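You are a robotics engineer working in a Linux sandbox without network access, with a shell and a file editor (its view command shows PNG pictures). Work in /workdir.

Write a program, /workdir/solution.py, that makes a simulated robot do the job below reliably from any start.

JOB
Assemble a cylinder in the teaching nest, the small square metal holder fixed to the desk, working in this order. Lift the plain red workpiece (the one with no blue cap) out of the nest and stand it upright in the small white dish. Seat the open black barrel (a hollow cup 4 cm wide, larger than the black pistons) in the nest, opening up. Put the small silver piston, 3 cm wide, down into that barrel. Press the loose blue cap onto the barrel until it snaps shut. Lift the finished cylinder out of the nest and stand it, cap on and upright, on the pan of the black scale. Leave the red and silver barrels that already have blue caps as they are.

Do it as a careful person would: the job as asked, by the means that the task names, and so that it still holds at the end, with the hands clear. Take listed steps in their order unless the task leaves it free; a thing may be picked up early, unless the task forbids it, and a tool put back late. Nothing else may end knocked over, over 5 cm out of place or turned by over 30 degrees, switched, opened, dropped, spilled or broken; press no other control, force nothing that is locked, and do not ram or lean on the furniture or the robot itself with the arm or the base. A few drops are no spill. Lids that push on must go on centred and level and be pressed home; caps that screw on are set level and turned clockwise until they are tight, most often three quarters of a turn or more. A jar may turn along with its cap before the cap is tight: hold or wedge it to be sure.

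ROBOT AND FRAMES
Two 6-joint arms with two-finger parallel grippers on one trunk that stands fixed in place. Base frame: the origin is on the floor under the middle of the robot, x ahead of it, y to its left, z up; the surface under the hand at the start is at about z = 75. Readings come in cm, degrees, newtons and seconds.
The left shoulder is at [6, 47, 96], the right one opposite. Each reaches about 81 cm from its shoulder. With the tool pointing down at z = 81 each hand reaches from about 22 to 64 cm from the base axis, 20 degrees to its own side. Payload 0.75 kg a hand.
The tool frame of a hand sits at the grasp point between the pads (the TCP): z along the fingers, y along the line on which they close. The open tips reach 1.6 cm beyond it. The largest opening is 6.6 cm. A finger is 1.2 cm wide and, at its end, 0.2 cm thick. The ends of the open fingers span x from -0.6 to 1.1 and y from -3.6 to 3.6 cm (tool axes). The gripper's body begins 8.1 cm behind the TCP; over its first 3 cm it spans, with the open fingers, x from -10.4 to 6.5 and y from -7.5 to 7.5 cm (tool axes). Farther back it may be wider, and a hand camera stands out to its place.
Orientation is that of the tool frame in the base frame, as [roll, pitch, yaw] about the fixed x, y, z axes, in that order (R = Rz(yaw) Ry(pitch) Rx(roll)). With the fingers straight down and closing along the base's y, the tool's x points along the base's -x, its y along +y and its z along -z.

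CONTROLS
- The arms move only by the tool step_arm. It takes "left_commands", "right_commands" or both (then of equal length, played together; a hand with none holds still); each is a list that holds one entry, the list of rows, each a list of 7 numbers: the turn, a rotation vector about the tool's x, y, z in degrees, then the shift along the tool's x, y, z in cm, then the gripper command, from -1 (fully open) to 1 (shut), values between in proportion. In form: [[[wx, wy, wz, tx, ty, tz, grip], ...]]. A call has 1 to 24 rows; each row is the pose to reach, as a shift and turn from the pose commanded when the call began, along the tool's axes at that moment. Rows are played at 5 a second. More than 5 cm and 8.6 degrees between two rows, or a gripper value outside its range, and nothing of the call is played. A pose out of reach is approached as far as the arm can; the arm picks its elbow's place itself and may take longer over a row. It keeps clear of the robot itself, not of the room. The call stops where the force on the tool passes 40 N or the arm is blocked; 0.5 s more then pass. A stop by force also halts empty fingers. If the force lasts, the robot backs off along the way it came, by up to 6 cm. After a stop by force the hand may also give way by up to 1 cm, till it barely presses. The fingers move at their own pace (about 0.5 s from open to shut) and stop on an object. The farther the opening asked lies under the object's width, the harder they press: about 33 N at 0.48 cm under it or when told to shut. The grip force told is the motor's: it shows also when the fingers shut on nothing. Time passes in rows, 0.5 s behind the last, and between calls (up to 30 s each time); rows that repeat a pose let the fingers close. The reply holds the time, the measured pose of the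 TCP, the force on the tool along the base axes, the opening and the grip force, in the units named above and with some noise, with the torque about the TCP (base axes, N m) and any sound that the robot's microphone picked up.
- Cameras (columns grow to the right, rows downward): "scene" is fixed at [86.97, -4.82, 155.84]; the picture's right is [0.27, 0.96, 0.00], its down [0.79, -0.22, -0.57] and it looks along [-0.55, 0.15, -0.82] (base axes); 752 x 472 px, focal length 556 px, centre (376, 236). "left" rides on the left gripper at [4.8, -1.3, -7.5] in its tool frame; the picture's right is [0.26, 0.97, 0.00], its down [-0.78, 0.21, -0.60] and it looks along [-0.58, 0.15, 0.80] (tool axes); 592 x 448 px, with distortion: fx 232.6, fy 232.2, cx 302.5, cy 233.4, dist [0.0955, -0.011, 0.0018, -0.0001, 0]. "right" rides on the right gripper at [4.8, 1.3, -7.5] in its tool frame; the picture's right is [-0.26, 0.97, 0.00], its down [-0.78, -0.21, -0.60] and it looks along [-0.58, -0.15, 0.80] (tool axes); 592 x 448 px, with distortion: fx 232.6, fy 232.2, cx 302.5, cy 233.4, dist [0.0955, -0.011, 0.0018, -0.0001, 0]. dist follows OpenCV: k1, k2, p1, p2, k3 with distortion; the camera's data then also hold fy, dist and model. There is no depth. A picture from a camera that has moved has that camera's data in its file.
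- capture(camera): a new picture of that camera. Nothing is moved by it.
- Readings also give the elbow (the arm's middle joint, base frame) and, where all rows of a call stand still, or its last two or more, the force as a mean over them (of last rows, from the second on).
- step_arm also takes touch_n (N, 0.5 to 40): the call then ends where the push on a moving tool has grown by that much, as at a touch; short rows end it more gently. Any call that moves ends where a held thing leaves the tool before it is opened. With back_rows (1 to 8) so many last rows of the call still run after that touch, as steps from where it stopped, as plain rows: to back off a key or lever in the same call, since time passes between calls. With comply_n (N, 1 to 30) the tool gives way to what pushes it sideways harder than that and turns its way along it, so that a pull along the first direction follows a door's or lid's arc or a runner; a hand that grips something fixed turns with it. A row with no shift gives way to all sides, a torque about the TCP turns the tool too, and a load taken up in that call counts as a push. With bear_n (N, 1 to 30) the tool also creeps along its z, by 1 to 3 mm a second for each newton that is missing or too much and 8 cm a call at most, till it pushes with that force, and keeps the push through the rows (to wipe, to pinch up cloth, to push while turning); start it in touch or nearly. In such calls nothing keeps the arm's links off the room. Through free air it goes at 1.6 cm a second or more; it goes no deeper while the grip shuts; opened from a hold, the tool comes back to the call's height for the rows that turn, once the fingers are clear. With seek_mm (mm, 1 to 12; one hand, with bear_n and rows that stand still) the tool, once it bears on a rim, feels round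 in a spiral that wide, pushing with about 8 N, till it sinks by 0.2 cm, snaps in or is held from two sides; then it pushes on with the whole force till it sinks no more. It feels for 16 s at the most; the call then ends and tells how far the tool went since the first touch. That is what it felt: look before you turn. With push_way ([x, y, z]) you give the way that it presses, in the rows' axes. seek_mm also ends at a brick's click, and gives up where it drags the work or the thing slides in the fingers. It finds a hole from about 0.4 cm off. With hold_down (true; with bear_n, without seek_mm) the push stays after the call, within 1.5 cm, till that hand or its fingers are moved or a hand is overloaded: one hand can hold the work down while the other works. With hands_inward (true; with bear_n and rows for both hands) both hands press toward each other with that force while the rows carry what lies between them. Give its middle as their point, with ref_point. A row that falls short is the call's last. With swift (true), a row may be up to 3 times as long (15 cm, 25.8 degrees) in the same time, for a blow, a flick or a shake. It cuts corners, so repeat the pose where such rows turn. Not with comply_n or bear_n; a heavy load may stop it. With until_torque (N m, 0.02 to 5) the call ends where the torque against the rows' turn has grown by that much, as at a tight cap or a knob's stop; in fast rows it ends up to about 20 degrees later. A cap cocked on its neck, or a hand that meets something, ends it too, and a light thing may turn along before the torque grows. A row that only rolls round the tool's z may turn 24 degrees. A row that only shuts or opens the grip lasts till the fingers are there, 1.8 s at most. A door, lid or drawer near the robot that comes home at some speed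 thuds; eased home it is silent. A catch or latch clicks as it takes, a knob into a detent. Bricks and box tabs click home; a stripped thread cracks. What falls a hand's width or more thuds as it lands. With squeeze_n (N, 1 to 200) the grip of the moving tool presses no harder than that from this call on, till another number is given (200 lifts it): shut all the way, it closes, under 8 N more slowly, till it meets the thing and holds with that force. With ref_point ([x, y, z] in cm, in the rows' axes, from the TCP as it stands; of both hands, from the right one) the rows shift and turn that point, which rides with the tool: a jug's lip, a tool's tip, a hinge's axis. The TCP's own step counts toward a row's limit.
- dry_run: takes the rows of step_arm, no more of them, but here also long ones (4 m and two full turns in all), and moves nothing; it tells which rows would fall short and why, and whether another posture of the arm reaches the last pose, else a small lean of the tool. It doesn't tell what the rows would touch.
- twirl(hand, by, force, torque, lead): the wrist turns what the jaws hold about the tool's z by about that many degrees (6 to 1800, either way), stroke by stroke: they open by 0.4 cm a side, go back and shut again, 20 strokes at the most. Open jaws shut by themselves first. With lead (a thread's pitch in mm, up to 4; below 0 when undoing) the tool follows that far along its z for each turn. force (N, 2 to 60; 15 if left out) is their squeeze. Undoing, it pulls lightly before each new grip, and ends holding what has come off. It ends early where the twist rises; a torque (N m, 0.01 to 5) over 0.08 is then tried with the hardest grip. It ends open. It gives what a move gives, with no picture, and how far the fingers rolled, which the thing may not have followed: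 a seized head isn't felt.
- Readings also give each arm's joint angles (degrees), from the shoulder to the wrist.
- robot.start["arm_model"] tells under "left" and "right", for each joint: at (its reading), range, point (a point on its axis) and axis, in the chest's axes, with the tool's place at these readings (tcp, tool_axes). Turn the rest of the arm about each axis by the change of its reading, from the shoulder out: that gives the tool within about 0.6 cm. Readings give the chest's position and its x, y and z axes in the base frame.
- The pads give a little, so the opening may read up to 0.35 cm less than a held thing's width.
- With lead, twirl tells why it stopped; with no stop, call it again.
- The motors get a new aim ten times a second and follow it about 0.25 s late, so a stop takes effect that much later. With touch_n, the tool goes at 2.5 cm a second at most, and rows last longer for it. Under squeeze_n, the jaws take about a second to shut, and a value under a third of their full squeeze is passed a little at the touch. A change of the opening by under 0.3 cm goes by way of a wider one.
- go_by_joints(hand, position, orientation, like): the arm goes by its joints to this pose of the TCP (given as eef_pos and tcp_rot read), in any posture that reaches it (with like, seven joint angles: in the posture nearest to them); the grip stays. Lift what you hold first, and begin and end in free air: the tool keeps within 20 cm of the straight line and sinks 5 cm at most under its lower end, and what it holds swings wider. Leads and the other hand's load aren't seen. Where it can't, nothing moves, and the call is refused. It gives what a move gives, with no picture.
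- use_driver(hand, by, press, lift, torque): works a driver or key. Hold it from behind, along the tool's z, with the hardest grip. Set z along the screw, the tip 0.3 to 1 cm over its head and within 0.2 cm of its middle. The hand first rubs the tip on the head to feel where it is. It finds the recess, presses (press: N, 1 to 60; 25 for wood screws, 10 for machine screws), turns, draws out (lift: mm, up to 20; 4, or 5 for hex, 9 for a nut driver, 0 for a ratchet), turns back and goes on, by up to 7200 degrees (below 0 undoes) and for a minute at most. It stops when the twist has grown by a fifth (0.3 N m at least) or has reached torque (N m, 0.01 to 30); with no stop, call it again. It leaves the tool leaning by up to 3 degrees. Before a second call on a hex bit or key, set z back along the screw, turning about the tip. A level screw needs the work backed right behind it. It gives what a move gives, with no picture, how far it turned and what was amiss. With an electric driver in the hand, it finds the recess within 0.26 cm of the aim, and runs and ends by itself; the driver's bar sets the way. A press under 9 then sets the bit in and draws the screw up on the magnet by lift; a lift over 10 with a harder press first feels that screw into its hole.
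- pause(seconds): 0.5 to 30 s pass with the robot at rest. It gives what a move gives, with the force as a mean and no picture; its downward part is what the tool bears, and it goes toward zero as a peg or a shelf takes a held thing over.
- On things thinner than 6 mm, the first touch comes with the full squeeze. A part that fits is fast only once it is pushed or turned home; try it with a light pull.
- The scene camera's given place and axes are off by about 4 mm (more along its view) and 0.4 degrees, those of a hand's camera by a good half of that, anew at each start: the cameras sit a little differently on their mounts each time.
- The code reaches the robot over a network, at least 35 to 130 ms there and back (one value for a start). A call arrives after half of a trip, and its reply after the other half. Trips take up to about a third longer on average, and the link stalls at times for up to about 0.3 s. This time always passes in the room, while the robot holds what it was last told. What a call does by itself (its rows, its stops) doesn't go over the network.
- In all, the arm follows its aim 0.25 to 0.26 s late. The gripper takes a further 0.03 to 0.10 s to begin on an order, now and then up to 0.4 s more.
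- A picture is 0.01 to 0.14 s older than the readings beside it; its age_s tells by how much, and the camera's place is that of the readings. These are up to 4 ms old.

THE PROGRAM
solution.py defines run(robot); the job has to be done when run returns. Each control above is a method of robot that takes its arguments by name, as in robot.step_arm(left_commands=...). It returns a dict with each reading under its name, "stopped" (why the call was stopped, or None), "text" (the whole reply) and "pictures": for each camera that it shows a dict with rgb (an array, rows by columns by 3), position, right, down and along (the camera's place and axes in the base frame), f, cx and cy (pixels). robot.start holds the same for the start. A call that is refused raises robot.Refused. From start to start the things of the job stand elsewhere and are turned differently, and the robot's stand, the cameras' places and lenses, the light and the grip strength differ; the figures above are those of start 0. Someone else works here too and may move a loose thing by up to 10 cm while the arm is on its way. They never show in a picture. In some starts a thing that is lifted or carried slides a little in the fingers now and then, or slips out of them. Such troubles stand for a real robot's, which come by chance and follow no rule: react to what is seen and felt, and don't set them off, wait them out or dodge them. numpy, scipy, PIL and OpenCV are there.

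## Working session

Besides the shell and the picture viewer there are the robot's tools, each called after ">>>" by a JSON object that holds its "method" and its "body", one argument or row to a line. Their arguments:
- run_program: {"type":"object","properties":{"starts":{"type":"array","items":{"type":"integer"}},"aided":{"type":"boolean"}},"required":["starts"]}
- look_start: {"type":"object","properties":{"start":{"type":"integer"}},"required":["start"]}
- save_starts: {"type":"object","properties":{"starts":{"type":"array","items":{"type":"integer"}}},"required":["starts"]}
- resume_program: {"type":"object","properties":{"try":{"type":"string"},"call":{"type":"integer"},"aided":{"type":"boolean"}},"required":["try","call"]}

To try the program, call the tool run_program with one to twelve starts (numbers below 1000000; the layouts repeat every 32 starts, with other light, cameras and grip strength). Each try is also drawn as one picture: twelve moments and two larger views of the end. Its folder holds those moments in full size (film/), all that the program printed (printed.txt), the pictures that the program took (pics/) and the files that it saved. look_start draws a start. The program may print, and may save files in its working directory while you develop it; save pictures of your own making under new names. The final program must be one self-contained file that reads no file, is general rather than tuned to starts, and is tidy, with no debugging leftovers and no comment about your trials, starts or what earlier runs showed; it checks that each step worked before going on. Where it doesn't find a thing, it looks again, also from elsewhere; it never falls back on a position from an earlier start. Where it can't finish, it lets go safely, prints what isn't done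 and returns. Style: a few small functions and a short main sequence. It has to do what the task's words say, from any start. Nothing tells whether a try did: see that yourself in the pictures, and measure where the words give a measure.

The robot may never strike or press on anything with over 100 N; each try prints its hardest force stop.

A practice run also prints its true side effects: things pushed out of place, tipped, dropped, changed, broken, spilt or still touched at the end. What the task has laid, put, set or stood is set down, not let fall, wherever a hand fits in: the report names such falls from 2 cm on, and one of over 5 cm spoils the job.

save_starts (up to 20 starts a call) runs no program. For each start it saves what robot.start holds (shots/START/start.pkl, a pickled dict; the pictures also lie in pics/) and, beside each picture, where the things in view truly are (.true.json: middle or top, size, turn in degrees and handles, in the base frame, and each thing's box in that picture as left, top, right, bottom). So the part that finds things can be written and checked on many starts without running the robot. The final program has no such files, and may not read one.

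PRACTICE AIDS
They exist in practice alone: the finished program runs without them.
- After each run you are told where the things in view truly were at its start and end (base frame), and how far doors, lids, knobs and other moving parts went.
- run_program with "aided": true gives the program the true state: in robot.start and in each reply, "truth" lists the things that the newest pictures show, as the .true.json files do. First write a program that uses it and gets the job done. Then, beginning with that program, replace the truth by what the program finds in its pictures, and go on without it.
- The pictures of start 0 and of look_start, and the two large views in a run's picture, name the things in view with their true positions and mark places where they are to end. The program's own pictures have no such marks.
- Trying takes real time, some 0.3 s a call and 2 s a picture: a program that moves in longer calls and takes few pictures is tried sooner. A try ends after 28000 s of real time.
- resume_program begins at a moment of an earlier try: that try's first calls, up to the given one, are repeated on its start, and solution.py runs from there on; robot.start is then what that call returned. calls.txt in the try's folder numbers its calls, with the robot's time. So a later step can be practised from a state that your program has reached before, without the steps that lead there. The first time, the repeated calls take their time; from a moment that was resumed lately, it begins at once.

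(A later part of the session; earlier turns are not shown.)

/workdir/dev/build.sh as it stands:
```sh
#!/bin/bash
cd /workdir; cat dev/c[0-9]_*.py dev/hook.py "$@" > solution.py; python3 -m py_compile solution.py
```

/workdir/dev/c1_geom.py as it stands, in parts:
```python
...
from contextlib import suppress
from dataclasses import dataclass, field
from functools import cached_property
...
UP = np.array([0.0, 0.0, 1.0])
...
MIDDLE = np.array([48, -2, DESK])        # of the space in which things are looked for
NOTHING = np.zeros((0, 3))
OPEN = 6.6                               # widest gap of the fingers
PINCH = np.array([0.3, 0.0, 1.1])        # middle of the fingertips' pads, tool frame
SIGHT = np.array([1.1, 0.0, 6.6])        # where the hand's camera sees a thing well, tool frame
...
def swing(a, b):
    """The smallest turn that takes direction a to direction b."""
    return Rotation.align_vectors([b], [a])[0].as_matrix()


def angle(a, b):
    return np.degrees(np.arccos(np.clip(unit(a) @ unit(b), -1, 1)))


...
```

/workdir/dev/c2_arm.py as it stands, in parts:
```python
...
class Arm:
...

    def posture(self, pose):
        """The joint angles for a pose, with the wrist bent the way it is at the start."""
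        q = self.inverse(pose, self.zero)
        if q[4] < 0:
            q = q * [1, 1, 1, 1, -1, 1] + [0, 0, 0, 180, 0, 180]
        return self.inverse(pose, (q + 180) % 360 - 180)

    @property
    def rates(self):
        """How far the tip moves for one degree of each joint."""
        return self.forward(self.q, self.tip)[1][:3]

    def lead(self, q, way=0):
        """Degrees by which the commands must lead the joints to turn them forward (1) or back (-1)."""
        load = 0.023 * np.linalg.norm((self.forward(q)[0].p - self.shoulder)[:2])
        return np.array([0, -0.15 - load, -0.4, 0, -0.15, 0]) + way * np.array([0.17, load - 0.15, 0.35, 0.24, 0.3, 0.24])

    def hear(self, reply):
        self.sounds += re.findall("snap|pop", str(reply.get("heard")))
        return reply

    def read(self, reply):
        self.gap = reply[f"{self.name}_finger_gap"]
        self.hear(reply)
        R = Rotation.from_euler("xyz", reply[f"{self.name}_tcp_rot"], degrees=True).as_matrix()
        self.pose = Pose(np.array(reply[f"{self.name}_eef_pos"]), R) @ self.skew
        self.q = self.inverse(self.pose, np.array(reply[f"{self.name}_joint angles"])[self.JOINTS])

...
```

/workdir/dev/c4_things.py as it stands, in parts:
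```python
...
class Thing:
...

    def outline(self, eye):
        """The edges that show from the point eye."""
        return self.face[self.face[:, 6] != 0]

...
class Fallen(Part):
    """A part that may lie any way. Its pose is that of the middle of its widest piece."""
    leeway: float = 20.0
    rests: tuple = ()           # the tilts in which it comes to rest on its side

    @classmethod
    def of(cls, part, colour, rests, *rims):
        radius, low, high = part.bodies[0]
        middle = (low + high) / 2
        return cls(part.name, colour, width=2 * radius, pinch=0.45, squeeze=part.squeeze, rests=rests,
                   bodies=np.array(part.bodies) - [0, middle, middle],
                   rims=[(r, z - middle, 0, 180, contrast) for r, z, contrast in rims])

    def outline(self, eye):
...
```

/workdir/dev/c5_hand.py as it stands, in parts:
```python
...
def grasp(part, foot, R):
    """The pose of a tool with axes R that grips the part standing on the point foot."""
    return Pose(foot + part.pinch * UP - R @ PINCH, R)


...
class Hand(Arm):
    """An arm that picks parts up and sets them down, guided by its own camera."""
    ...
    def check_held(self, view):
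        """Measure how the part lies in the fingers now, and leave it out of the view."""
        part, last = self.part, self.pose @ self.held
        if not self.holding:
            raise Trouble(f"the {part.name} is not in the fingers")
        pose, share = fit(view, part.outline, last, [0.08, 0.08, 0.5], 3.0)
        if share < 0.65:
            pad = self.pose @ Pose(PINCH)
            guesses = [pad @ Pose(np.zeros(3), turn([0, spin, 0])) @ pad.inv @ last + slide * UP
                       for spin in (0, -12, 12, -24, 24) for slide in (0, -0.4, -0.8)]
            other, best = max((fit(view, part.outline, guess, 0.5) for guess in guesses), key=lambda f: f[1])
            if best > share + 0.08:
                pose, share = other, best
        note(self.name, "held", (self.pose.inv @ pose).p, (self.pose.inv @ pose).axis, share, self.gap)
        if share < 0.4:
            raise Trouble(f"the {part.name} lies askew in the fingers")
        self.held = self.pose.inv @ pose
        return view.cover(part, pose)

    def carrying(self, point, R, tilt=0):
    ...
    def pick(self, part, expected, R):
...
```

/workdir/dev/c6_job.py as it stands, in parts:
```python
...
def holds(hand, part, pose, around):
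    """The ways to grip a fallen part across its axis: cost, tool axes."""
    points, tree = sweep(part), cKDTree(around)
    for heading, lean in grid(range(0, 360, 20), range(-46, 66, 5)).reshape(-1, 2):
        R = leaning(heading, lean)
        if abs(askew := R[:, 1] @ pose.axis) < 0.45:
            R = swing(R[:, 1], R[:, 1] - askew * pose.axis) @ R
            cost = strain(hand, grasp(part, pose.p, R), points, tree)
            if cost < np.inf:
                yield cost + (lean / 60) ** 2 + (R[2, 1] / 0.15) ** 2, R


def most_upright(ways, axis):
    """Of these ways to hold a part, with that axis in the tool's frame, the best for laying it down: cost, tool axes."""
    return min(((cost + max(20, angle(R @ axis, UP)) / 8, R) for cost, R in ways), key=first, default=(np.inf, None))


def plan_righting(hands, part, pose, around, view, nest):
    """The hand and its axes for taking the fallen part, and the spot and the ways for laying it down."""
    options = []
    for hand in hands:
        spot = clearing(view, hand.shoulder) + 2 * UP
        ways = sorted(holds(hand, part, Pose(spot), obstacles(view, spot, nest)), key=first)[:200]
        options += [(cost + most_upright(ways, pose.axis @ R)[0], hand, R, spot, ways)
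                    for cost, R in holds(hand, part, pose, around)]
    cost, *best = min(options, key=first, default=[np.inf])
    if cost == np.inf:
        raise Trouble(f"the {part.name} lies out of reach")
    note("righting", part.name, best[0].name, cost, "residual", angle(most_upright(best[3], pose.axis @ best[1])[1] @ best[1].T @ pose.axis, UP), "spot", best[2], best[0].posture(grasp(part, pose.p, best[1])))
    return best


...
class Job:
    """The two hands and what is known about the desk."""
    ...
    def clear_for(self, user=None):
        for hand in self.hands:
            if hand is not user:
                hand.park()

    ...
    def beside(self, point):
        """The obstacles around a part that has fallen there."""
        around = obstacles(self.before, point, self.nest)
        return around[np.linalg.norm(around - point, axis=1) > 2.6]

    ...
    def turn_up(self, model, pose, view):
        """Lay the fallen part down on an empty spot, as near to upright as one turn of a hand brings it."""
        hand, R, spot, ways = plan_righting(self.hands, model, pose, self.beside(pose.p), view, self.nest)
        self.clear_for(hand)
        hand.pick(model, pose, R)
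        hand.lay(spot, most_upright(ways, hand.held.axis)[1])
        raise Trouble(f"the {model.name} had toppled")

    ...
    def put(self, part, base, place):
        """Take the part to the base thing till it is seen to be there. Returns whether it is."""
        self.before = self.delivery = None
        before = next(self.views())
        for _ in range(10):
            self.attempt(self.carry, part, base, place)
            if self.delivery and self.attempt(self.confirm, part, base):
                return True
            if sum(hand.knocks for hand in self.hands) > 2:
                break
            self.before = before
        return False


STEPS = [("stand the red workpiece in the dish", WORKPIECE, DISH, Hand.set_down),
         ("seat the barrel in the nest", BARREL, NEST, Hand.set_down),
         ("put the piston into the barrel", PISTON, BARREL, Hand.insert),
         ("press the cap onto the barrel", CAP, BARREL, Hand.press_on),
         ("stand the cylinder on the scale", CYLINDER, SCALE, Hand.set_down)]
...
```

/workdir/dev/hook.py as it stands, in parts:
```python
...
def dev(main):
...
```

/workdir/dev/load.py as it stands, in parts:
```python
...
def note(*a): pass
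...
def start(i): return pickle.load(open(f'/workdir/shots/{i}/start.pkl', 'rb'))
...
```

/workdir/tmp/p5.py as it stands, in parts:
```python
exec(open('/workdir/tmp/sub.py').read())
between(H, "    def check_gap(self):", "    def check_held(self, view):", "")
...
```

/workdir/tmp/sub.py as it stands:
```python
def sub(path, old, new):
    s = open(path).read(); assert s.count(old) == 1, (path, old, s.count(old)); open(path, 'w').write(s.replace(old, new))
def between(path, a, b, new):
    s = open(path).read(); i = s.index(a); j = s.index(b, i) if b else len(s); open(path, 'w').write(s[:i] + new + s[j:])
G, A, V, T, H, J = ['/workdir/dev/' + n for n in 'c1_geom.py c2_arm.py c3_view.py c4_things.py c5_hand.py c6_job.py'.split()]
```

```bash
cd /workdir && python3 - <<'E'
exec(open('/workdir/tmp/sub.py').read())
sub(G,'from dataclasses import dataclass, field','from dataclasses import dataclass, field, replace')
sub(T,'''    rests: tuple = ()           # the tilts in which it comes to rest on its side
''','''    rests: tuple = ()           # the tilts in which it comes to rest on its side
    endwise: bool = False       # whether it is gripped from end to end rather than across
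''')
sub(T,'''    def outline(self, eye):
        marks = super().outline(eye)
''','''    @property
    def grips(self):
        """Its models for each kind of grip that it allows."""
        length = np.ptp(self.bodies[:, 1:])
        return [self, replace(self, width=length, pinch=0.9, endwise=True)] if length > 2.2 else [self]

    def outline(self, eye):
        marks = super().outline(eye)
''')
sub(H,'''        held = self.pose.inv @ pose
        self.part, self.held, self.squeeze = part, held + [0, -(held @ (part.pinch * UP))[1], 0], part.squeeze
''','''        aside = (self.pose.inv @ (pose.p + part.pinch * UP))[1]
        self.part, self.held, self.squeeze = part, self.pose.inv @ pose + [0, -aside, 0], part.squeeze
''')
sub(J,'''    """The ways to grip a fallen part across its axis: cost, tool axes."""''','''    """The ways to grip a fallen part: cost, tool axes."""''')
sub(J,'''        if abs(askew := R[:, 1] @ pose.axis) < 0.45:
            R = swing(R[:, 1], R[:, 1] - askew * pose.axis) @ R
''','''        along = R[:, 1] @ pose.axis * pose.axis
        closing = along if part.endwise else R[:, 1] - along
        if np.linalg.norm(closing) > 0.89:
            R = swing(R[:, 1], closing) @ R
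''')
sub(J,'''    """The hand and its axes for taking the fallen part, and the spot and the ways for laying it down."""''',
'''    """The hand, grip and tool axes for taking the fallen part, and the spot and the ways for laying it down."""''')
sub(J,'''        options += [(cost + most_upright(ways, pose.axis @ R)[0], hand, R, spot, ways)
                    for cost, R in holds(hand, part, pose, around)]
''','''        options += [(cost + most_upright(ways, pose.axis @ R)[0], hand, grip, R, spot, ways)
                    for grip in part.grips for cost, R in holds(hand, grip, pose, around)]
''')
between(J,'    note("righting"','    return best','''    note("righting", part.name, best[0].name, cost, "endwise", best[1].endwise, "residual", angle(most_upright(best[4], pose.axis @ best[2])[1] @ best[2].T @ pose.axis, UP), "spot", best[3], best[0].posture(grasp(part, pose.p, best[2])))
''')
sub(J,'''        hand, R, spot, ways = plan_righting(self.hands, model, pose, self.beside(pose.p), view, self.nest)
        self.clear_for(hand)
        hand.pick(model, pose, R)
''','''        hand, grip, R, spot, ways = plan_righting(self.hands, model, pose, self.beside(pose.p), view, self.nest)
        self.clear_for(hand)
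        hand.pick(grip, pose, R)
''')
sub(J,'for _ in range(10):','for _ in range(TRIES):')
sub(G,'NOTHING = np.zeros((0, 3))\n','NOTHING = np.zeros((0, 3))\nTRIES = 10                               # at each step of the job\n')
E
cat > dev/e12.py <<'E'
# one forced drop in mid-carry; the run ends after that step
TRIES = 6
NAMES = ["red workpiece", "black cylinder barrel", "silver piston", "blue barrel cap"]
_bring, _views = Hand.bring, Job.views
TODO = []; RNG = []
class Dropper:
    def __init__(s, robot, width): s.robot, s.width, s.done = robot, width, False
    def __getattr__(s, name): return getattr(s.robot, name)
    def step_arm(s, **kw):
        if not s.done:
            rows = next(v for k, v in kw.items() if k.endswith("commands"))[0]
            k = int(RNG[0].integers(1, max(2, len(rows) - 7))); s.done = True
            for row in rows[k:k + 4]: row[6] = 1 - 2 * (s.width + 1.0) / OPEN
            note("DROP", k, len(rows))
        return s.robot.step_arm(**kw)
def bring(self, base, expected, R):
    real = self.robot
    if self.part in TODO:
        TODO.remove(self.part); self.robot = Dropper(real, self.part.width)
    try: return _bring(self, base, expected, R)
    finally: self.robot = real
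Hand.bring = bring
def views(self):
    for v in _views(self):
        if self.before: note("VIEW", [(t["name"][:14], t["centre"], t.get("tilt")) for t in self.robot.truth or [] if t["name"] in NAMES and "centre" in t and t["centre"][2] != 77.8])
        yield v
Job.views = views
def main(robot):
    RNG.append(np.random.default_rng(int(robot.start["pictures"]["scene"]["rgb"].sum())))
    k = int(RNG[0].choice(WHICH))
    TODO.append(STEPS[k][1]); del STEPS[k + 1:]
    print("dropping", TODO[0].name)
    _run(robot)
_run = run
run = dev(main)
E
echo "WHICH = [0, 1, 1, 3, 3, 4, 4, 4]" > dev/e12w.py; dev/build.sh dev/e12.py dev/e12w.py
```

```text
(no output)
```

>>> {"method": "run_program", "body": {
  "starts": [64,65,66,67,68,69,70,71,72,73,74,75],
  "aided": true
}}

```text
start 64: the program ran to its end; ended at 112 s after 66 calls; force stops 0; side effects: none; picture: runs/030_start64/film.png
truly, at the start (base frame, cm): red workpiece middle [48.5, 3.5, 80.0], turned -90.0 degrees; white weighing dish top [38.7, 11.0, 75.2], turned -53.0 degrees; black cylinder barrel middle [59.0, -11.1, 76.2], turned -79.0 degrees; teaching nest on the desk top [48.5, 3.5, 78.8], turned -90.0 degrees; silver piston middle [59.7, 1.5, 76.4], turned -90.0 degrees; black cylinder barrel top [59.0, -11.1, 75.3], turned -79.0 degrees; parts scale pan top [58.8, 23.0, 76.8], turned -90.0 degrees; blue barrel cap middle [50.0, -14.0, 77.8], turned -90.0 degrees; red cylinder barrel middle [50.0, -14.0, 76.2], turned -90.0 degrees; blue barrel cap middle [50.0, -6.0, 77.8], turned -90.0 degrees; silver cylinder barrel middle [50.0, -6.0, 76.2], turned -90.0 degrees; white weighing dish middle [38.7, 11.0, 75.6], turned -53.0 degrees; grey workpiece pallet middle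 [54.5, -30.0, 75.6], turned -90.0 degrees; parts scale tare button middle [48.4, 17.5, 76.9], slid to -0.0 (shut 0.0, open 0.2); blue barrel cap middle [65.0, -14.0, 75.5], turned -90.0 degrees; yellow piston tray middle [62.0, -1.0, 75.8], turned -90.0 degrees
truly, at the end (base frame, cm): red workpiece middle [39.2, 10.6, 76.6], turned -125.0 degrees; white weighing dish top [38.8, 10.9, 75.2], turned -53.0 degrees; black cylinder barrel middle [59.0, -11.1, 76.2], turned -79.0 degrees; teaching nest on the desk top [48.5, 3.5, 78.8], turned -90.0 degrees; silver piston middle [59.7, 1.5, 76.4], turned -90.0 degrees; black cylinder barrel top [59.0, -11.1, 75.3], turned -79.0 degrees; parts scale pan top [58.8, 23.0, 76.8], turned -90.0 degrees; parts scale tare button middle [48.4, 17.5, 76.9], slid to -0.0 (shut 0.0, open 0.2); grey workpiece pallet middle [54.5, -30.0, 75.6], turned -90.0 degrees; cross screwdriver middle [48.5, -54.0, 76.5], turned -87.0 degrees; blue barrel cap middle [50.0, -14.0, 77.8], turned -90.0 degrees; white weighing dish middle [38.8, 10.9, 75.6], turned -53.0 degrees; parts scale middle [57.0, 23.0, 75.9], turned -90.0 degrees; red cylinder barrel middle [50.0, -14.0, 76.2], turned -90.0 degrees; blue barrel cap middle [50.0, -6.0, 77.8], turned -90.0 degrees; marker pen middle [54.0, 10.0, 75.9], turned -2.0 degrees
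truly, parts that move: parts scale tare button slides from 0 (shut) to 2 (open) mm: -0 at the start, -0 to -0 on the way, -0 at the end
dropping red workpiece
Setback: the red workpiece is not in the fingers
Setback: the red workpiece is not at [38.5 11.5 75.4]
The cylinder is assembled and stands on the scale.

start 65: the program ran to its end; ended at 493 s after 240 calls; force stops 0; side effects: none; picture: runs/030_start65/film.png
truly, at the start (base frame, cm): red workpiece middle [48.5, -6.5, 80.0], turned -90.0 degrees; white weighing dish top [38.4, 1.1, 75.2], turned 78.0 degrees; black cylinder barrel middle [56.9, -24.9, 76.2], turned 62.0 degrees; teaching nest on the desk top [48.5, -6.5, 78.8], turned -90.0 degrees; silver piston middle [59.7, -8.5, 76.4], turned -90.0 degrees; black cylinder barrel top [56.9, -24.9, 75.3], turned 62.0 degrees; parts scale pan top [58.8, 13.0, 76.8], turned -90.0 degrees; white weighing dish middle [38.4, 1.1, 75.6], turned 78.0 degrees; parts scale tare button middle [48.4, 7.5, 76.9], slid to -0.0 (shut 0.0, open 0.2); marker pen middle [54.0, 0.0, 75.9], turned -2.0 degrees; blue barrel cap middle [50.0, -16.0, 77.8], turned -90.0 degrees; parts scale middle [57.0, 13.0, 75.9], turned -90.0 degrees; blue barrel cap middle [50.0, -24.0, 77.8], turned -90.0 degrees; silver cylinder barrel middle [50.0, -16.0, 76.2], turned -90.0 degrees; red cylinder barrel middle [50.0, -24.0, 76.2], turned -90.0 degrees
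truly, at the end (base frame, cm): red workpiece middle [38.7, 1.7, 76.6], turned -78.0 degrees; white weighing dish top [38.6, 1.3, 75.2], turned 78.0 degrees; black cylinder barrel middle [48.7, -6.0, 80.0], turned 82.0 degrees; teaching nest on the desk top [48.5, -6.5, 78.8], turned -90.0 degrees; black cylinder barrel top [48.7, -6.0, 79.1], turned 82.0 degrees; parts scale pan top [58.8, 13.0, 76.8], turned -90.0 degrees; blue barrel cap middle [50.0, -24.0, 77.8], turned -90.0 degrees; red cylinder barrel middle [50.0, -24.0, 76.2], turned -90.0 degrees; blue barrel cap middle [50.0, -16.0, 77.8], turned -90.0 degrees; grey workpiece pallet middle [54.5, -40.0, 75.6], turned -90.0 degrees; silver cylinder barrel middle [50.0, -16.0, 76.2], turned -90.0 degrees; blue barrel cap middle [48.7, -6.0, 81.6], turned -97.0 degrees; parts scale tare button middle [48.4, 7.5, 76.9], slid to -0.0 (shut 0.0, open 0.2); parts scale middle [57.0, 13.0, 75.9], turned -90.0 degrees; cross screwdriver middle [48.5, -64.0, 76.5], turned -87.0 degrees; feed key middle [68.9, -38.0, 78.4], slid to -0.0 (shut 0.0, open 0.2)
truly, parts that move: parts scale tare button slides from 0 (shut) to 2 (open) mm: -0 at the start, -0 to -0 on the way, -0 at the end; feed key slides from 0 (shut) to 2 (open) mm: -0 at the start, -0 to -0 on the way, -0 at the end
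dropping loose blue cap
Setback: the loose blue cap is not in the fingers
Setback: the finished cylinder is not at [48.9 -6.3 78.8]
Setback: the loose blue cap had toppled
Setback: the finished cylinder is not at [48.9 -6.3 78.8]
The cylinder is assembled and stands on the scale.

start 66: the program ran to its end; ended at 597 s after 319 calls; force stops 0; side effects: marker was pushed out of place; picture: runs/030_start66/film.png
truly, at the start (base frame, cm): red workpiece middle [47.5, -6.3, 80.0], turned 172.0 degrees; white weighing dish top [29.4, 10.7, 75.2], turned 60.0 degrees; black cylinder barrel middle [56.8, -23.7, 76.2], turned -90.0 degrees; teaching nest on the desk top [48.5, -6.5, 78.8], turned -90.0 degrees; silver piston middle [59.7, -8.5, 76.4], turned -90.0 degrees; black cylinder barrel top [56.8, -23.7, 75.3], turned -90.0 degrees; parts scale pan top [58.8, 13.0, 76.8], turned -90.0 degrees; blue barrel cap middle [50.0, -24.0, 77.8], turned -90.0 degrees; blue barrel cap middle [50.0, -16.0, 77.8], turned -90.0 degrees; red cylinder barrel middle [50.0, -24.0, 76.2], turned -90.0 degrees; silver cylinder barrel middle [50.0, -16.0, 76.2], turned -90.0 degrees; white weighing dish middle [29.4, 10.7, 75.6], turned 60.0 degrees; parts scale tare button middle [48.4, 7.5, 76.9], slid to -0.0 (shut 0.0, open 0.2); grey workpiece pallet middle [54.5, -40.0, 75.6], turned -90.0 degrees; yellow piston tray middle [62.0, -11.0, 75.8], turned -90.0 degrees; marker pen middle [54.0, 0.0, 75.9], turned -2.0 degrees
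truly, at the end (base frame, cm): red workpiece middle [29.5, 11.0, 76.6], turned -165.0 degrees; white weighing dish top [29.4, 10.8, 75.2], turned 60.0 degrees; black cylinder barrel middle [57.5, 12.5, 78.0], turned -15.0 degrees; teaching nest on the desk top [48.5, -6.5, 78.8], turned -90.0 degrees; black cylinder barrel top [57.5, 12.5, 77.1], turned -15.0 degrees; parts scale pan top [58.8, 13.0, 76.8], turned -90.0 degrees; blue barrel cap middle [50.0, -24.0, 77.8], turned -90.0 degrees; red cylinder barrel middle [50.0, -24.0, 76.2], turned -90.0 degrees; grey workpiece pallet middle [54.5, -40.0, 75.6], turned -90.0 degrees; blue barrel cap middle [50.0, -16.0, 77.8], turned -90.0 degrees; silver cylinder barrel middle [50.0, -16.0, 76.2], turned -90.0 degrees; white weighing dish middle [29.4, 10.8, 75.6], turned 60.0 degrees; blue barrel cap middle [57.5, 12.5, 79.6], turned -27.0 degrees; parts scale tare button middle [48.4, 7.5, 76.9], slid to -0.0 (shut 0.0, open 0.2); parts scale middle [57.0, 13.0, 75.9], turned -90.0 degrees; cross screwdriver middle [48.5, -64.0, 76.5], turned -87.0 degrees
truly, parts that move: parts scale tare button slides from 0 (shut) to 2 (open) mm: -0 at the start, -0 to -0 on the way, -0 at the end; feed key slides from 0 (shut) to 2 (open) mm: -0 at the start, -0 to -0 on the way, -0 at the end
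dropping finished cylinder
Setback: the black barrel does not go down
Setback: the black barrel is not at [48.1 -6.5 78.4]
Setback: the black barrel does not go down
Setback: the black barrel is not at [48.  -6.5 78.3]
Setback: the black barrel is not at [ 57.6 -23.5  75.1]
Setback: the black barrel is not at [48.  -6.5 78.3]
Setback: the finished cylinder is not in the fingers
Setback: the finished cylinder is not at [57.2 12.3 77. ]
The cylinder is assembled and stands on the scale.

start 67: the program ran to its end; ended at 190 s after 99 calls; force stops 0; side effects: none; picture: runs/030_start67/film.png
truly, at the start (base frame, cm): red workpiece middle [48.5, -6.5, 80.0], turned -90.0 degrees; white weighing dish top [28.7, 1.5, 75.2], turned 133.0 degrees; black cylinder barrel middle [57.0, -25.1, 76.2], turned -18.0 degrees; teaching nest on the desk top [48.5, -6.5, 78.8], turned -90.0 degrees; silver piston middle [59.7, -8.5, 76.4], turned -90.0 degrees; black cylinder barrel top [57.0, -25.1, 75.3], turned -18.0 degrees; parts scale pan top [58.8, 13.0, 76.8], turned -90.0 degrees; blue barrel cap middle [50.0, -24.0, 77.8], turned -90.0 degrees; blue barrel cap middle [50.0, -16.0, 77.8], turned -90.0 degrees; red cylinder barrel middle [50.0, -24.0, 76.2], turned -90.0 degrees; silver cylinder barrel middle [50.0, -16.0, 76.2], turned -90.0 degrees; white weighing dish middle [28.7, 1.5, 75.6], turned 133.0 degrees; parts scale tare button middle [48.4, 7.5, 76.9], slid to -0.0 (shut 0.0, open 0.2); marker pen middle [54.0, 0.0, 75.9], turned -2.0 degrees; grey workpiece pallet middle [54.5, -40.0, 75.6], turned -90.0 degrees; parts scale middle [57.0, 13.0, 75.9], turned -90.0 degrees
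truly, at the end (base frame, cm): red workpiece middle [28.8, 1.8, 76.6], turned -69.0 degrees; white weighing dish top [28.7, 1.5, 75.2], turned 133.0 degrees; black cylinder barrel middle [48.1, -6.6, 80.0], turned 3.0 degrees; teaching nest on the desk top [48.5, -6.5, 78.8], turned -90.0 degrees; silver piston middle [59.7, -8.5, 76.4], turned -90.0 degrees; black cylinder barrel top [48.1, -6.6, 79.1], turned 3.0 degrees; parts scale pan top [58.8, 13.0, 76.8], turned -90.0 degrees; blue barrel cap middle [50.0, -24.0, 77.8], turned -90.0 degrees; red cylinder barrel middle [50.0, -24.0, 76.2], turned -90.0 degrees; grey workpiece pallet middle [54.5, -40.0, 75.6], turned -90.0 degrees; blue barrel cap middle [50.0, -16.0, 77.8], turned -90.0 degrees; silver cylinder barrel middle [50.0, -16.0, 76.2], turned -90.0 degrees; parts scale tare button middle [48.4, 7.5, 76.9], slid to -0.0 (shut 0.0, open 0.2); parts scale middle [57.0, 13.0, 75.9], turned -90.0 degrees; cross screwdriver middle [48.5, -64.0, 76.5], turned -87.0 degrees; blue barrel cap middle [65.0, -24.0, 75.5], turned -90.0 degrees
truly, parts that move: parts scale tare button slides from 0 (shut) to 2 (open) mm: -0 at the start, -0 to -0 on the way, -0 at the end; feed key slides from 0 (shut) to 2 (open) mm: -0 at the start, -0 to -0 on the way, -0 at the end
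dropping black barrel
Setback: the black barrel is not in the fingers
Setback: the black barrel is not at [47.8 -6.6 78.8]
The cylinder is assembled and stands on the scale.

start 68: the program ran to its end; ended at 456 s after 273 calls; force stops 1, the hardest at 40 N; side effects: none; picture: runs/030_start68/film.png
truly, at the start (base frame, cm): red workpiece middle [48.5, 3.5, 80.0], turned -90.0 degrees; white weighing dish top [39.0, 24.8, 75.2], turned 142.0 degrees; black cylinder barrel middle [57.9, -11.5, 76.2], turned -6.0 degrees; teaching nest on the desk top [48.5, 3.5, 78.8], turned -90.0 degrees; silver piston middle [59.7, 1.5, 76.4], turned -90.0 degrees; black cylinder barrel top [57.9, -11.5, 75.3], turned -6.0 degrees; parts scale pan top [58.8, 23.0, 76.8], turned -90.0 degrees; white weighing dish middle [39.0, 24.8, 75.6], turned 142.0 degrees; parts scale tare button middle [48.4, 17.5, 76.9], slid to -0.0 (shut 0.0, open 0.2); marker pen middle [54.0, 10.0, 75.9], turned -2.0 degrees; blue barrel cap middle [50.0, -6.0, 77.8], turned -90.0 degrees; blue barrel cap middle [50.0, -14.0, 77.8], turned -90.0 degrees; parts scale middle [57.0, 23.0, 75.9], turned -90.0 degrees; silver cylinder barrel middle [50.0, -6.0, 76.2], turned -90.0 degrees; red cylinder barrel middle [50.0, -14.0, 76.2], turned -90.0 degrees; yellow piston tray middle [62.0, -1.0, 75.8], turned -90.0 degrees
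truly, at the end (base frame, cm): red workpiece middle [39.8, 24.6, 76.6], turned -126.0 degrees; white weighing dish top [39.1, 24.7, 75.2], turned 142.0 degrees; black cylinder barrel middle [57.3, 22.8, 78.0], turned 24.0 degrees; teaching nest on the desk top [48.5, 3.5, 78.8], turned -90.0 degrees; black cylinder barrel top [57.3, 22.8, 77.1], turned 24.0 degrees; parts scale pan top [58.8, 23.0, 76.8], turned -90.0 degrees; white weighing dish middle [39.1, 24.7, 75.6], turned 142.0 degrees; parts scale tare button middle [48.4, 17.5, 76.9], slid to -0.0 (shut 0.0, open 0.2); grey workpiece pallet middle [54.5, -30.0, 75.6], turned -90.0 degrees; blue barrel cap middle [57.3, 22.8, 79.6], turned -17.0 degrees; cross screwdriver middle [48.5, -54.0, 76.5], turned -87.0 degrees; blue barrel cap middle [50.0, -14.0, 77.8], turned -90.0 degrees; parts scale middle [57.0, 23.0, 75.9], turned -90.0 degrees; red cylinder barrel middle [50.0, -14.0, 76.2], turned -90.0 degrees; marker pen middle [54.0, 10.0, 75.9], turned -2.0 degrees; blue barrel cap middle [50.0, -6.0, 77.8], turned -90.0 degrees
truly, parts that move: parts scale tare button slides from 0 (shut) to 2 (open) mm: -0 at the start, -0 to -0 on the way, -0 at the end; feed key slides from 0 (shut) to 2 (open) mm: -0 at the start, -0 to -0 on the way, -0 at the end; swing key slides from 0 (shut) to 2 (open) mm: -0 at the start, -0 to -0 on the way, -0 at the end
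dropping finished cylinder
Setback: the right arm was stopped: stopped in row 5 (right hand): the force on the tool passed its limit at 40 N (the readings are from after the stop); the commanded pose is now the measured one
Setback: the finished cylinder is not at [48.5  3.6 78.7]
Setback: the finished cylinder is not in the fingers
Setback: the finished cylinder is not at [56.5 22.3 77. ]
The cylinder is assembled and stands on the scale.

start 69: the program ran to its end; ended at 648 s after 209 calls; force stops 0; side effects: none; picture: runs/030_start69/film.png
truly, at the start (base frame, cm): red workpiece middle [48.5, -1.5, 80.0], turned -90.0 degrees; white weighing dish top [32.9, 2.2, 75.2], turned -94.0 degrees; black cylinder barrel middle [56.8, -17.6, 76.2], turned -97.0 degrees; teaching nest on the desk top [48.5, -1.5, 78.8], turned -90.0 degrees; silver piston middle [59.7, -3.5, 76.4], turned -90.0 degrees; black cylinder barrel top [56.8, -17.6, 75.3], turned -97.0 degrees; parts scale pan top [58.8, 18.0, 76.8], turned -90.0 degrees; parts scale tare button middle [48.4, 12.5, 76.9], slid to -0.0 (shut 0.0, open 0.2); white weighing dish middle [32.9, 2.2, 75.6], turned -94.0 degrees; marker pen middle [54.0, 5.0, 75.9], turned -2.0 degrees; parts scale middle [57.0, 18.0, 75.9], turned -90.0 degrees; blue barrel cap middle [50.0, -11.0, 77.8], turned -90.0 degrees; silver cylinder barrel middle [50.0, -11.0, 76.2], turned -90.0 degrees; blue barrel cap middle [50.0, -19.0, 77.8], turned -90.0 degrees; yellow piston tray middle [62.0, -6.0, 75.8], turned -90.0 degrees; black piston middle [64.3, -3.5, 76.4], turned -90.0 degrees
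truly, at the end (base frame, cm): red workpiece middle [31.5, 3.4, 76.6], turned -58.0 degrees; white weighing dish top [32.4, 2.2, 75.2], turned -92.0 degrees; black cylinder barrel middle [56.8, -17.6, 76.2], turned -97.0 degrees; teaching nest on the desk top [48.5, -1.5, 78.8], turned -90.0 degrees; silver piston middle [59.7, -3.5, 76.4], turned -90.0 degrees; black cylinder barrel top [56.8, -17.6, 75.3], turned -97.0 degrees; parts scale pan top [58.8, 18.0, 76.8], turned -90.0 degrees; blue barrel cap middle [50.0, -19.0, 77.8], turned -90.0 degrees; grey workpiece pallet middle [54.5, -35.0, 75.6], turned -90.0 degrees; red cylinder barrel middle [50.0, -19.0, 76.2], turned -90.0 degrees; parts scale tare button middle [48.4, 12.5, 76.9], slid to -0.0 (shut 0.0, open 0.2); blue barrel cap middle [50.0, -11.0, 77.8], turned -90.0 degrees; silver cylinder barrel middle [50.0, -11.0, 76.2], turned -90.0 degrees; cross screwdriver middle [48.5, -59.0, 76.5], turned -87.0 degrees; parts scale middle [57.0, 18.0, 75.9], turned -90.0 degrees; feed key middle [68.9, -33.0, 78.4], slid to -0.0 (shut 0.0, open 0.2)
truly, parts that move: parts scale tare button slides from 0 (shut) to 2 (open) mm: -0 at the start, -0 to -0 on the way, -0 at the end; feed key slides from 0 (shut) to 2 (open) mm: -0 at the start, -0 to -0 on the way, -0 at the end; swing key slides from 0 (shut) to 2 (open) mm: -0 at the start, -0 to -0 on the way, -0 at the end; test key slides from 0 (shut) to 2 (open) mm: -0 at the start, -0 to -0 on the way, -0 at the end
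dropping loose blue cap
Setback: the right arm was stopped: stopped in row 14 (right hand): the held thing left the tool; the commanded pose is now the measured one
Setback: the red workpiece is not in its place
Setback: the white dish is not to be seen
Setback: the red workpiece is not in its place
Setback: the white dish is not to be seen
Setback: the red workpiece is not in its place
Setback: the white dish is not to be seen
Setback: the red workpiece is not in its place
Setback: the white dish is not to be seen
Setback: the red workpiece is not in its place
Setback: the white dish is not to be seen
Setback: the red workpiece is not in its place
Not done: stand the red workpiece in the dish; seat the barrel in the nest; put the piston into the barrel; press the cap onto the barrel

start 70: the program ran to its end; ended at 247 s after 123 calls; force stops 0; side effects: none; picture: runs/030_start70/film.png
truly, at the start (base frame, cm): red workpiece middle [53.1, -6.2, 80.0], turned 115.0 degrees; white weighing dish top [45.3, -6.7, 75.2], turned -111.0 degrees; black cylinder barrel middle [63.8, -23.0, 76.2], turned -134.0 degrees; teaching nest on the desk top [53.5, -6.5, 78.8], turned -90.0 degrees; silver piston middle [64.7, -8.5, 76.4], turned -90.0 degrees; black cylinder barrel top [63.8, -23.0, 75.3], turned -134.0 degrees; parts scale pan top [63.8, 13.0, 76.8], turned -90.0 degrees; blue barrel cap middle [55.0, -24.0, 77.8], turned -90.0 degrees; blue barrel cap middle [55.0, -16.0, 77.8], turned -90.0 degrees; red cylinder barrel middle [55.0, -24.0, 76.2], turned -90.0 degrees; white weighing dish middle [45.3, -6.7, 75.6], turned -111.0 degrees; silver cylinder barrel middle [55.0, -16.0, 76.2], turned -90.0 degrees; parts scale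 tare button middle [53.4, 7.5, 76.9], slid to -0.0 (shut 0.0, open 0.2); grey workpiece pallet middle [59.5, -40.0, 75.6], turned -90.0 degrees; marker pen middle [59.0, 0.0, 75.9], turned -2.0 degrees; parts scale middle [62.0, 13.0, 75.9], turned -90.0 degrees
truly, at the end (base frame, cm): red workpiece middle [45.6, -6.4, 76.6], turned 119.0 degrees; white weighing dish top [45.4, -6.6, 75.2], turned -111.0 degrees; black cylinder barrel middle [53.3, -6.3, 80.0], turned -111.0 degrees; teaching nest on the desk top [53.5, -6.5, 78.8], turned -90.0 degrees; silver piston middle [64.7, -8.5, 76.4], turned -90.0 degrees; black cylinder barrel top [53.3, -6.3, 79.1], turned -111.0 degrees; parts scale pan top [63.8, 13.0, 76.8], turned -90.0 degrees; blue barrel cap middle [55.0, -24.0, 77.8], turned -90.0 degrees; red cylinder barrel middle [55.0, -24.0, 76.2], turned -90.0 degrees; blue barrel cap middle [55.0, -16.0, 77.8], turned -90.0 degrees; grey workpiece pallet middle [59.5, -40.0, 75.6], turned -90.0 degrees; silver cylinder barrel middle [55.0, -16.0, 76.2], turned -90.0 degrees; white weighing dish middle [45.4, -6.6, 75.6], turned -111.0 degrees; parts scale tare button middle [53.4, 7.5, 76.9], slid to -0.0 (shut 0.0, open 0.2); cross screwdriver middle [53.5, -64.0, 76.5], turned -87.0 degrees; parts scale middle [62.0, 13.0, 75.9], turned -90.0 degrees
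truly, parts that move: parts scale tare button slides from 0 (shut) to 2 (open) mm: -0 at the start, -0 to -0 on the way, -0 at the end
dropping black barrel
Setback: the black barrel is not at [ 64.  -23.   74.7]
Setback: the black barrel is not in the fingers
Setback: the black barrel is not at [52.2 -6.2 78.8]
The cylinder is assembled and stands on the scale.

start 71: the program ran to its end; ended at 307 s after 185 calls; force stops 0; side effects: none; picture: runs/030_start71/film.png
truly, at the start (base frame, cm): red workpiece middle [47.9, -1.9, 80.0], turned 158.0 degrees; white weighing dish top [31.3, 8.0, 75.2], turned -75.0 degrees; black cylinder barrel middle [56.6, -17.7, 76.2], turned 66.0 degrees; teaching nest on the desk top [48.5, -1.5, 78.8], turned -90.0 degrees; silver piston middle [59.7, -3.5, 76.4], turned -90.0 degrees; black cylinder barrel top [56.6, -17.7, 75.3], turned 66.0 degrees; parts scale pan top [58.8, 18.0, 76.8], turned -90.0 degrees; white weighing dish middle [31.3, 8.0, 75.6], turned -75.0 degrees; parts scale tare button middle [48.4, 12.5, 76.9], slid to -0.0 (shut 0.0, open 0.2); blue barrel cap middle [50.0, -19.0, 77.8], turned -90.0 degrees; blue barrel cap middle [50.0, -11.0, 77.8], turned -90.0 degrees; red cylinder barrel middle [50.0, -19.0, 76.2], turned -90.0 degrees; silver cylinder barrel middle [50.0, -11.0, 76.2], turned -90.0 degrees; marker pen middle [54.0, 5.0, 75.9], turned -2.0 degrees; parts scale middle [57.0, 18.0, 75.9], turned -90.0 degrees; grey workpiece pallet middle [54.5, -35.0, 75.6], turned -90.0 degrees
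truly, at the end (base frame, cm): red workpiece middle [31.6, 8.3, 76.6], turned -179.0 degrees; white weighing dish top [31.4, 8.1, 75.2], turned -75.0 degrees; black cylinder barrel middle [48.4, -1.0, 80.0], turned 92.0 degrees; teaching nest on the desk top [48.5, -1.5, 78.8], turned -90.0 degrees; black cylinder barrel top [48.4, -1.0, 79.1], turned 92.0 degrees; parts scale pan top [58.8, 18.0, 76.8], turned -90.0 degrees; blue barrel cap middle [50.0, -19.0, 77.8], turned -90.0 degrees; grey workpiece pallet middle [54.5, -35.0, 75.6], turned -90.0 degrees; red cylinder barrel middle [50.0, -19.0, 76.2], turned -90.0 degrees; parts scale tare button middle [48.4, 12.5, 76.9], slid to -0.0 (shut 0.0, open 0.2); blue barrel cap middle [50.0, -11.0, 77.8], turned -90.0 degrees; cross screwdriver middle [48.5, -59.0, 76.5], turned -87.0 degrees; white weighing dish middle [31.4, 8.1, 75.6], turned -75.0 degrees; silver cylinder barrel middle [50.0, -11.0, 76.2], turned -90.0 degrees; parts scale middle [57.0, 18.0, 75.9], turned -90.0 degrees; feed key middle [68.9, -33.0, 78.4], slid to -0.0 (shut 0.0, open 0.2)
truly, parts that move: parts scale tare button slides from 0 (shut) to 2 (open) mm: -0 at the start, -0 to -0 on the way, -0 at the end; feed key slides from 0 (shut) to 2 (open) mm: -0 at the start, -0 to -0 on the way, -0 at the end
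dropping loose blue cap
Setback: the loose blue cap is not in the fingers
Setback: the finished cylinder is not at [48.3 -1.7 78.8]
The cylinder is assembled and stands on the scale.

start 72: the program ran to its end; ended at 380 s after 220 calls; force stops 0; side effects: none; picture: runs/030_start72/film.png
truly, at the start (base frame, cm): red workpiece middle [48.5, -6.5, 80.0], turned -90.0 degrees; white weighing dish top [40.0, 7.6, 75.2], turned 102.0 degrees; black cylinder barrel middle [58.8, -23.0, 76.2], turned 23.0 degrees; teaching nest on the desk top [48.5, -6.5, 78.8], turned -90.0 degrees; silver piston middle [59.7, -8.5, 76.4], turned -90.0 degrees; black cylinder barrel top [58.8, -23.0, 75.3], turned 23.0 degrees; parts scale pan top [58.8, 13.0, 76.8], turned -90.0 degrees; white weighing dish middle [40.0, 7.6, 75.6], turned 102.0 degrees; parts scale tare button middle [48.4, 7.5, 76.9], slid to -0.0 (shut 0.0, open 0.2); parts scale middle [57.0, 13.0, 75.9], turned -90.0 degrees; marker pen middle [54.0, 0.0, 75.9], turned -2.0 degrees; blue barrel cap middle [50.0, -24.0, 77.8], turned -90.0 degrees; blue barrel cap middle [50.0, -16.0, 77.8], turned -90.0 degrees; red cylinder barrel middle [50.0, -24.0, 76.2], turned -90.0 degrees; silver cylinder barrel middle [50.0, -16.0, 76.2], turned -90.0 degrees; black piston middle [64.3, -8.5, 76.4], turned -90.0 degrees
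truly, at the end (base frame, cm): red workpiece middle [40.2, 7.9, 76.6], turned -60.0 degrees; white weighing dish top [40.1, 7.7, 75.2], turned 102.0 degrees; black cylinder barrel middle [57.1, 12.7, 78.0], turned 37.0 degrees; teaching nest on the desk top [48.5, -6.5, 78.8], turned -90.0 degrees; black cylinder barrel top [57.1, 12.7, 77.1], turned 37.0 degrees; parts scale pan top [58.8, 13.0, 76.8], turned -90.0 degrees; blue barrel cap middle [50.0, -24.0, 77.8], turned -90.0 degrees; red cylinder barrel middle [50.0, -24.0, 76.2], turned -90.0 degrees; grey workpiece pallet middle [54.5, -40.0, 75.6], turned -90.0 degrees; blue barrel cap middle [50.0, -16.0, 77.8], turned -90.0 degrees; silver cylinder barrel middle [50.0, -16.0, 76.2], turned -90.0 degrees; white weighing dish middle [40.1, 7.7, 75.6], turned 102.0 degrees; blue barrel cap middle [57.1, 12.7, 79.6], turned -54.0 degrees; parts scale tare button middle [48.4, 7.5, 76.9], slid to -0.0 (shut 0.0, open 0.2); parts scale middle [57.0, 13.0, 75.9], turned -90.0 degrees; cross screwdriver middle [48.5, -64.0, 76.5], turned -87.0 degrees
truly, parts that move: parts scale tare button slides from 0 (shut) to 2 (open) mm: -0 at the start, -0 to -0 on the way, -0 at the end; feed key slides from 0 (shut) to 2 (open) mm: -0 at the start, -0 to -0 on the way, -0 at the end
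dropping finished cylinder
Setback: the finished cylinder is not in the fingers
Setback: the finished cylinder is not at [56.5 13.7 77. ]
The cylinder is assembled and stands on the scale.

start 73: the program ran to its end; ended at 216 s after 115 calls; force stops 0; side effects: none; picture: runs/030_start73/film.png
truly, at the start (base frame, cm): red workpiece middle [43.5, -1.5, 80.0], turned -90.0 degrees; white weighing dish top [29.6, 6.7, 75.2], turned -127.0 degrees; black cylinder barrel middle [66.5, -19.5, 76.2], turned 108.0 degrees; teaching nest on the desk top [43.5, -1.5, 78.8], turned -90.0 degrees; silver piston middle [54.7, -3.5, 76.4], turned -90.0 degrees; black cylinder barrel top [66.5, -19.5, 75.3], turned 108.0 degrees; parts scale pan top [53.8, 18.0, 76.8], turned -90.0 degrees; blue barrel cap middle [45.0, -19.0, 77.8], turned -90.0 degrees; blue barrel cap middle [45.0, -11.0, 77.8], turned -90.0 degrees; red cylinder barrel middle [45.0, -19.0, 76.2], turned -90.0 degrees; parts scale tare button middle [43.4, 12.5, 76.9], slid to -0.0 (shut 0.0, open 0.2); white weighing dish middle [29.6, 6.7, 75.6], turned -127.0 degrees; silver cylinder barrel middle [45.0, -11.0, 76.2], turned -90.0 degrees; marker pen middle [49.0, 5.0, 75.9], turned -2.0 degrees; parts scale middle [52.0, 18.0, 75.9], turned -90.0 degrees; grey workpiece pallet middle [49.5, -35.0, 75.6], turned -90.0 degrees
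truly, at the end (base frame, cm): red workpiece middle [29.8, 7.1, 76.6], turned -74.0 degrees; white weighing dish top [29.7, 6.9, 75.2], turned -127.0 degrees; black cylinder barrel middle [43.4, -1.3, 80.0], turned 176.0 degrees; teaching nest on the desk top [43.5, -1.5, 78.8], turned -90.0 degrees; silver piston middle [54.7, -3.5, 76.4], turned -90.0 degrees; black cylinder barrel top [43.4, -1.3, 79.1], turned 176.0 degrees; parts scale pan top [53.8, 18.0, 76.8], turned -90.0 degrees; grey workpiece pallet middle [49.5, -35.0, 75.6], turned -90.0 degrees; blue barrel cap middle [45.0, -19.0, 77.8], turned -90.0 degrees; red cylinder barrel middle [45.0, -19.0, 76.2], turned -90.0 degrees; parts scale tare button middle [43.4, 12.5, 76.9], slid to -0.0 (shut 0.0, open 0.2); blue barrel cap middle [45.0, -11.0, 77.8], turned -90.0 degrees; parts scale middle [52.0, 18.0, 75.9], turned -90.0 degrees; silver cylinder barrel middle [45.0, -11.0, 76.2], turned -90.0 degrees; cross screwdriver middle [43.5, -59.0, 76.5], turned -87.0 degrees; feed key middle [63.9, -33.0, 78.4], slid to -0.0 (shut 0.0, open 0.2)
truly, parts that move: parts scale tare button slides from 0 (shut) to 2 (open) mm: -0 at the start, -0 to -0 on the way, -0 at the end; feed key slides from 0 (shut) to 2 (open) mm: -0 at the start, -0 to -0 on the way, -0 at the end; swing key slides from 0 (shut) to 2 (open) mm: -0 at the start, -0 to -0 on the way, -0 at the end
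dropping black barrel
Setback: the black barrel is not in the fingers
Setback: the black barrel is not at [43.6 -1.4 78.8]
The cylinder is assembled and stands on the scale.

start 74: the program ran to its end; ended at 386 s after 225 calls; force stops 0; side effects: none; picture: runs/030_start74/film.png
truly, at the start (base frame, cm): red workpiece middle [48.5, -6.5, 80.0], turned -90.0 degrees; white weighing dish top [34.9, 16.6, 75.2], turned 35.0 degrees; black cylinder barrel middle [58.5, -20.9, 76.2], turned -67.0 degrees; teaching nest on the desk top [48.5, -6.5, 78.8], turned -90.0 degrees; silver piston middle [59.7, -8.5, 76.4], turned -90.0 degrees; black cylinder barrel top [58.5, -20.9, 75.3], turned -67.0 degrees; parts scale pan top [58.8, 13.0, 76.8], turned -90.0 degrees; white weighing dish middle [34.9, 16.6, 75.6], turned 35.0 degrees; parts scale tare button middle [48.4, 7.5, 76.9], slid to -0.0 (shut 0.0, open 0.2); parts scale middle [57.0, 13.0, 75.9], turned -90.0 degrees; marker pen middle [54.0, 0.0, 75.9], turned -2.0 degrees; blue barrel cap middle [50.0, -16.0, 77.8], turned -90.0 degrees; silver cylinder barrel middle [50.0, -16.0, 76.2], turned -90.0 degrees; blue barrel cap middle [50.0, -24.0, 77.8], turned -90.0 degrees; red cylinder barrel middle [50.0, -24.0, 76.2], turned -90.0 degrees
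truly, at the end (base frame, cm): red workpiece middle [34.9, 16.7, 76.6], turned -144.0 degrees; white weighing dish top [35.0, 16.6, 75.2], turned 35.0 degrees; black cylinder barrel middle [61.1, 14.1, 78.0], turned -27.0 degrees; teaching nest on the desk top [48.5, -6.5, 78.8], turned -90.0 degrees; black cylinder barrel top [61.1, 14.1, 77.1], turned -27.0 degrees; parts scale pan top [58.8, 13.0, 76.8], turned -90.0 degrees; blue barrel cap middle [50.0, -24.0, 77.8], turned -90.0 degrees; white weighing dish middle [35.0, 16.6, 75.6], turned 35.0 degrees; red cylinder barrel middle [50.0, -24.0, 76.2], turned -90.0 degrees; grey workpiece pallet middle [54.5, -40.0, 75.6], turned -90.0 degrees; blue barrel cap middle [50.0, -16.0, 77.8], turned -90.0 degrees; silver cylinder barrel middle [50.0, -16.0, 76.2], turned -90.0 degrees; parts scale tare button middle [48.4, 7.5, 76.9], slid to -0.0 (shut 0.0, open 0.2); parts scale middle [57.0, 13.0, 75.9], turned -90.0 degrees; blue barrel cap middle [61.1, 14.1, 79.6], turned -37.0 degrees; cross screwdriver middle [48.5, -64.0, 76.5], turned -87.0 degrees
truly, parts that move: parts scale tare button slides from 0 (shut) to 2 (open) mm: -0 at the start, -0 to -0 on the way, -0 at the end; feed key slides from 0 (shut) to 2 (open) mm: -0 at the start, -0 to -0 on the way, -0 at the end
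dropping finished cylinder
Setback: the finished cylinder is not in the fingers
Setback: the finished cylinder is not at [60.8 14.1 77. ]
The cylinder is assembled and stands on the scale.

start 75: the program ran to its end; ended at 205 s after 104 calls; force stops 0; side effects: none; picture: runs/030_start75/film.png
truly, at the start (base frame, cm): red workpiece middle [48.5, -1.5, 80.0], turned -90.0 degrees; white weighing dish top [38.8, 13.4, 75.2], turned 175.0 degrees; black cylinder barrel middle [55.6, -17.6, 76.2], turned -5.0 degrees; teaching nest on the desk top [48.5, -1.5, 78.8], turned -90.0 degrees; silver piston middle [59.7, -3.5, 76.4], turned -90.0 degrees; black cylinder barrel top [55.6, -17.6, 75.3], turned -5.0 degrees; parts scale pan top [58.8, 18.0, 76.8], turned -90.0 degrees; blue barrel cap middle [50.0, -19.0, 77.8], turned -90.0 degrees; blue barrel cap middle [50.0, -11.0, 77.8], turned -90.0 degrees; white weighing dish middle [38.8, 13.4, 75.6], turned 175.0 degrees; red cylinder barrel middle [50.0, -19.0, 76.2], turned -90.0 degrees; silver cylinder barrel middle [50.0, -11.0, 76.2], turned -90.0 degrees; parts scale tare button middle [48.4, 12.5, 76.9], slid to -0.0 (shut 0.0, open 0.2); marker pen middle [54.0, 5.0, 75.9], turned -2.0 degrees; grey workpiece pallet middle [54.5, -35.0, 75.6], turned -90.0 degrees; yellow piston tray middle [62.0, -6.0, 75.8], turned -90.0 degrees
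truly, at the end (base frame, cm): red workpiece middle [39.1, 13.0, 76.6], turned -135.0 degrees; white weighing dish top [38.9, 13.2, 75.2], turned 175.0 degrees; black cylinder barrel middle [48.3, -1.4, 80.0], turned 44.0 degrees; teaching nest on the desk top [48.5, -1.5, 78.8], turned -90.0 degrees; silver piston middle [59.7, -3.5, 76.4], turned -90.0 degrees; black cylinder barrel top [48.3, -1.4, 79.1], turned 44.0 degrees; parts scale pan top [58.8, 18.0, 76.8], turned -90.0 degrees; blue barrel cap middle [50.0, -19.0, 77.8], turned -90.0 degrees; grey workpiece pallet middle [54.5, -35.0, 75.6], turned -90.0 degrees; red cylinder barrel middle [50.0, -19.0, 76.2], turned -90.0 degrees; white weighing dish middle [38.9, 13.2, 75.6], turned 175.0 degrees; parts scale tare button middle [48.4, 12.5, 76.9], slid to -0.0 (shut 0.0, open 0.2); blue barrel cap middle [50.0, -11.0, 77.8], turned -90.0 degrees; parts scale middle [57.0, 18.0, 75.9], turned -90.0 degrees; silver cylinder barrel middle [50.0, -11.0, 76.2], turned -90.0 degrees; cross screwdriver middle [48.5, -59.0, 76.5], turned -87.0 degrees
truly, parts that move: parts scale tare button slides from 0 (shut) to 2 (open) mm: -0 at the start, -0 to -0 on the way, -0 at the end
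dropping black barrel
Setback: the black barrel is not in the fingers
Setback: the black barrel is not at [48.2 -1.6 78.8]
The cylinder is assembled and stands on the scale.
```

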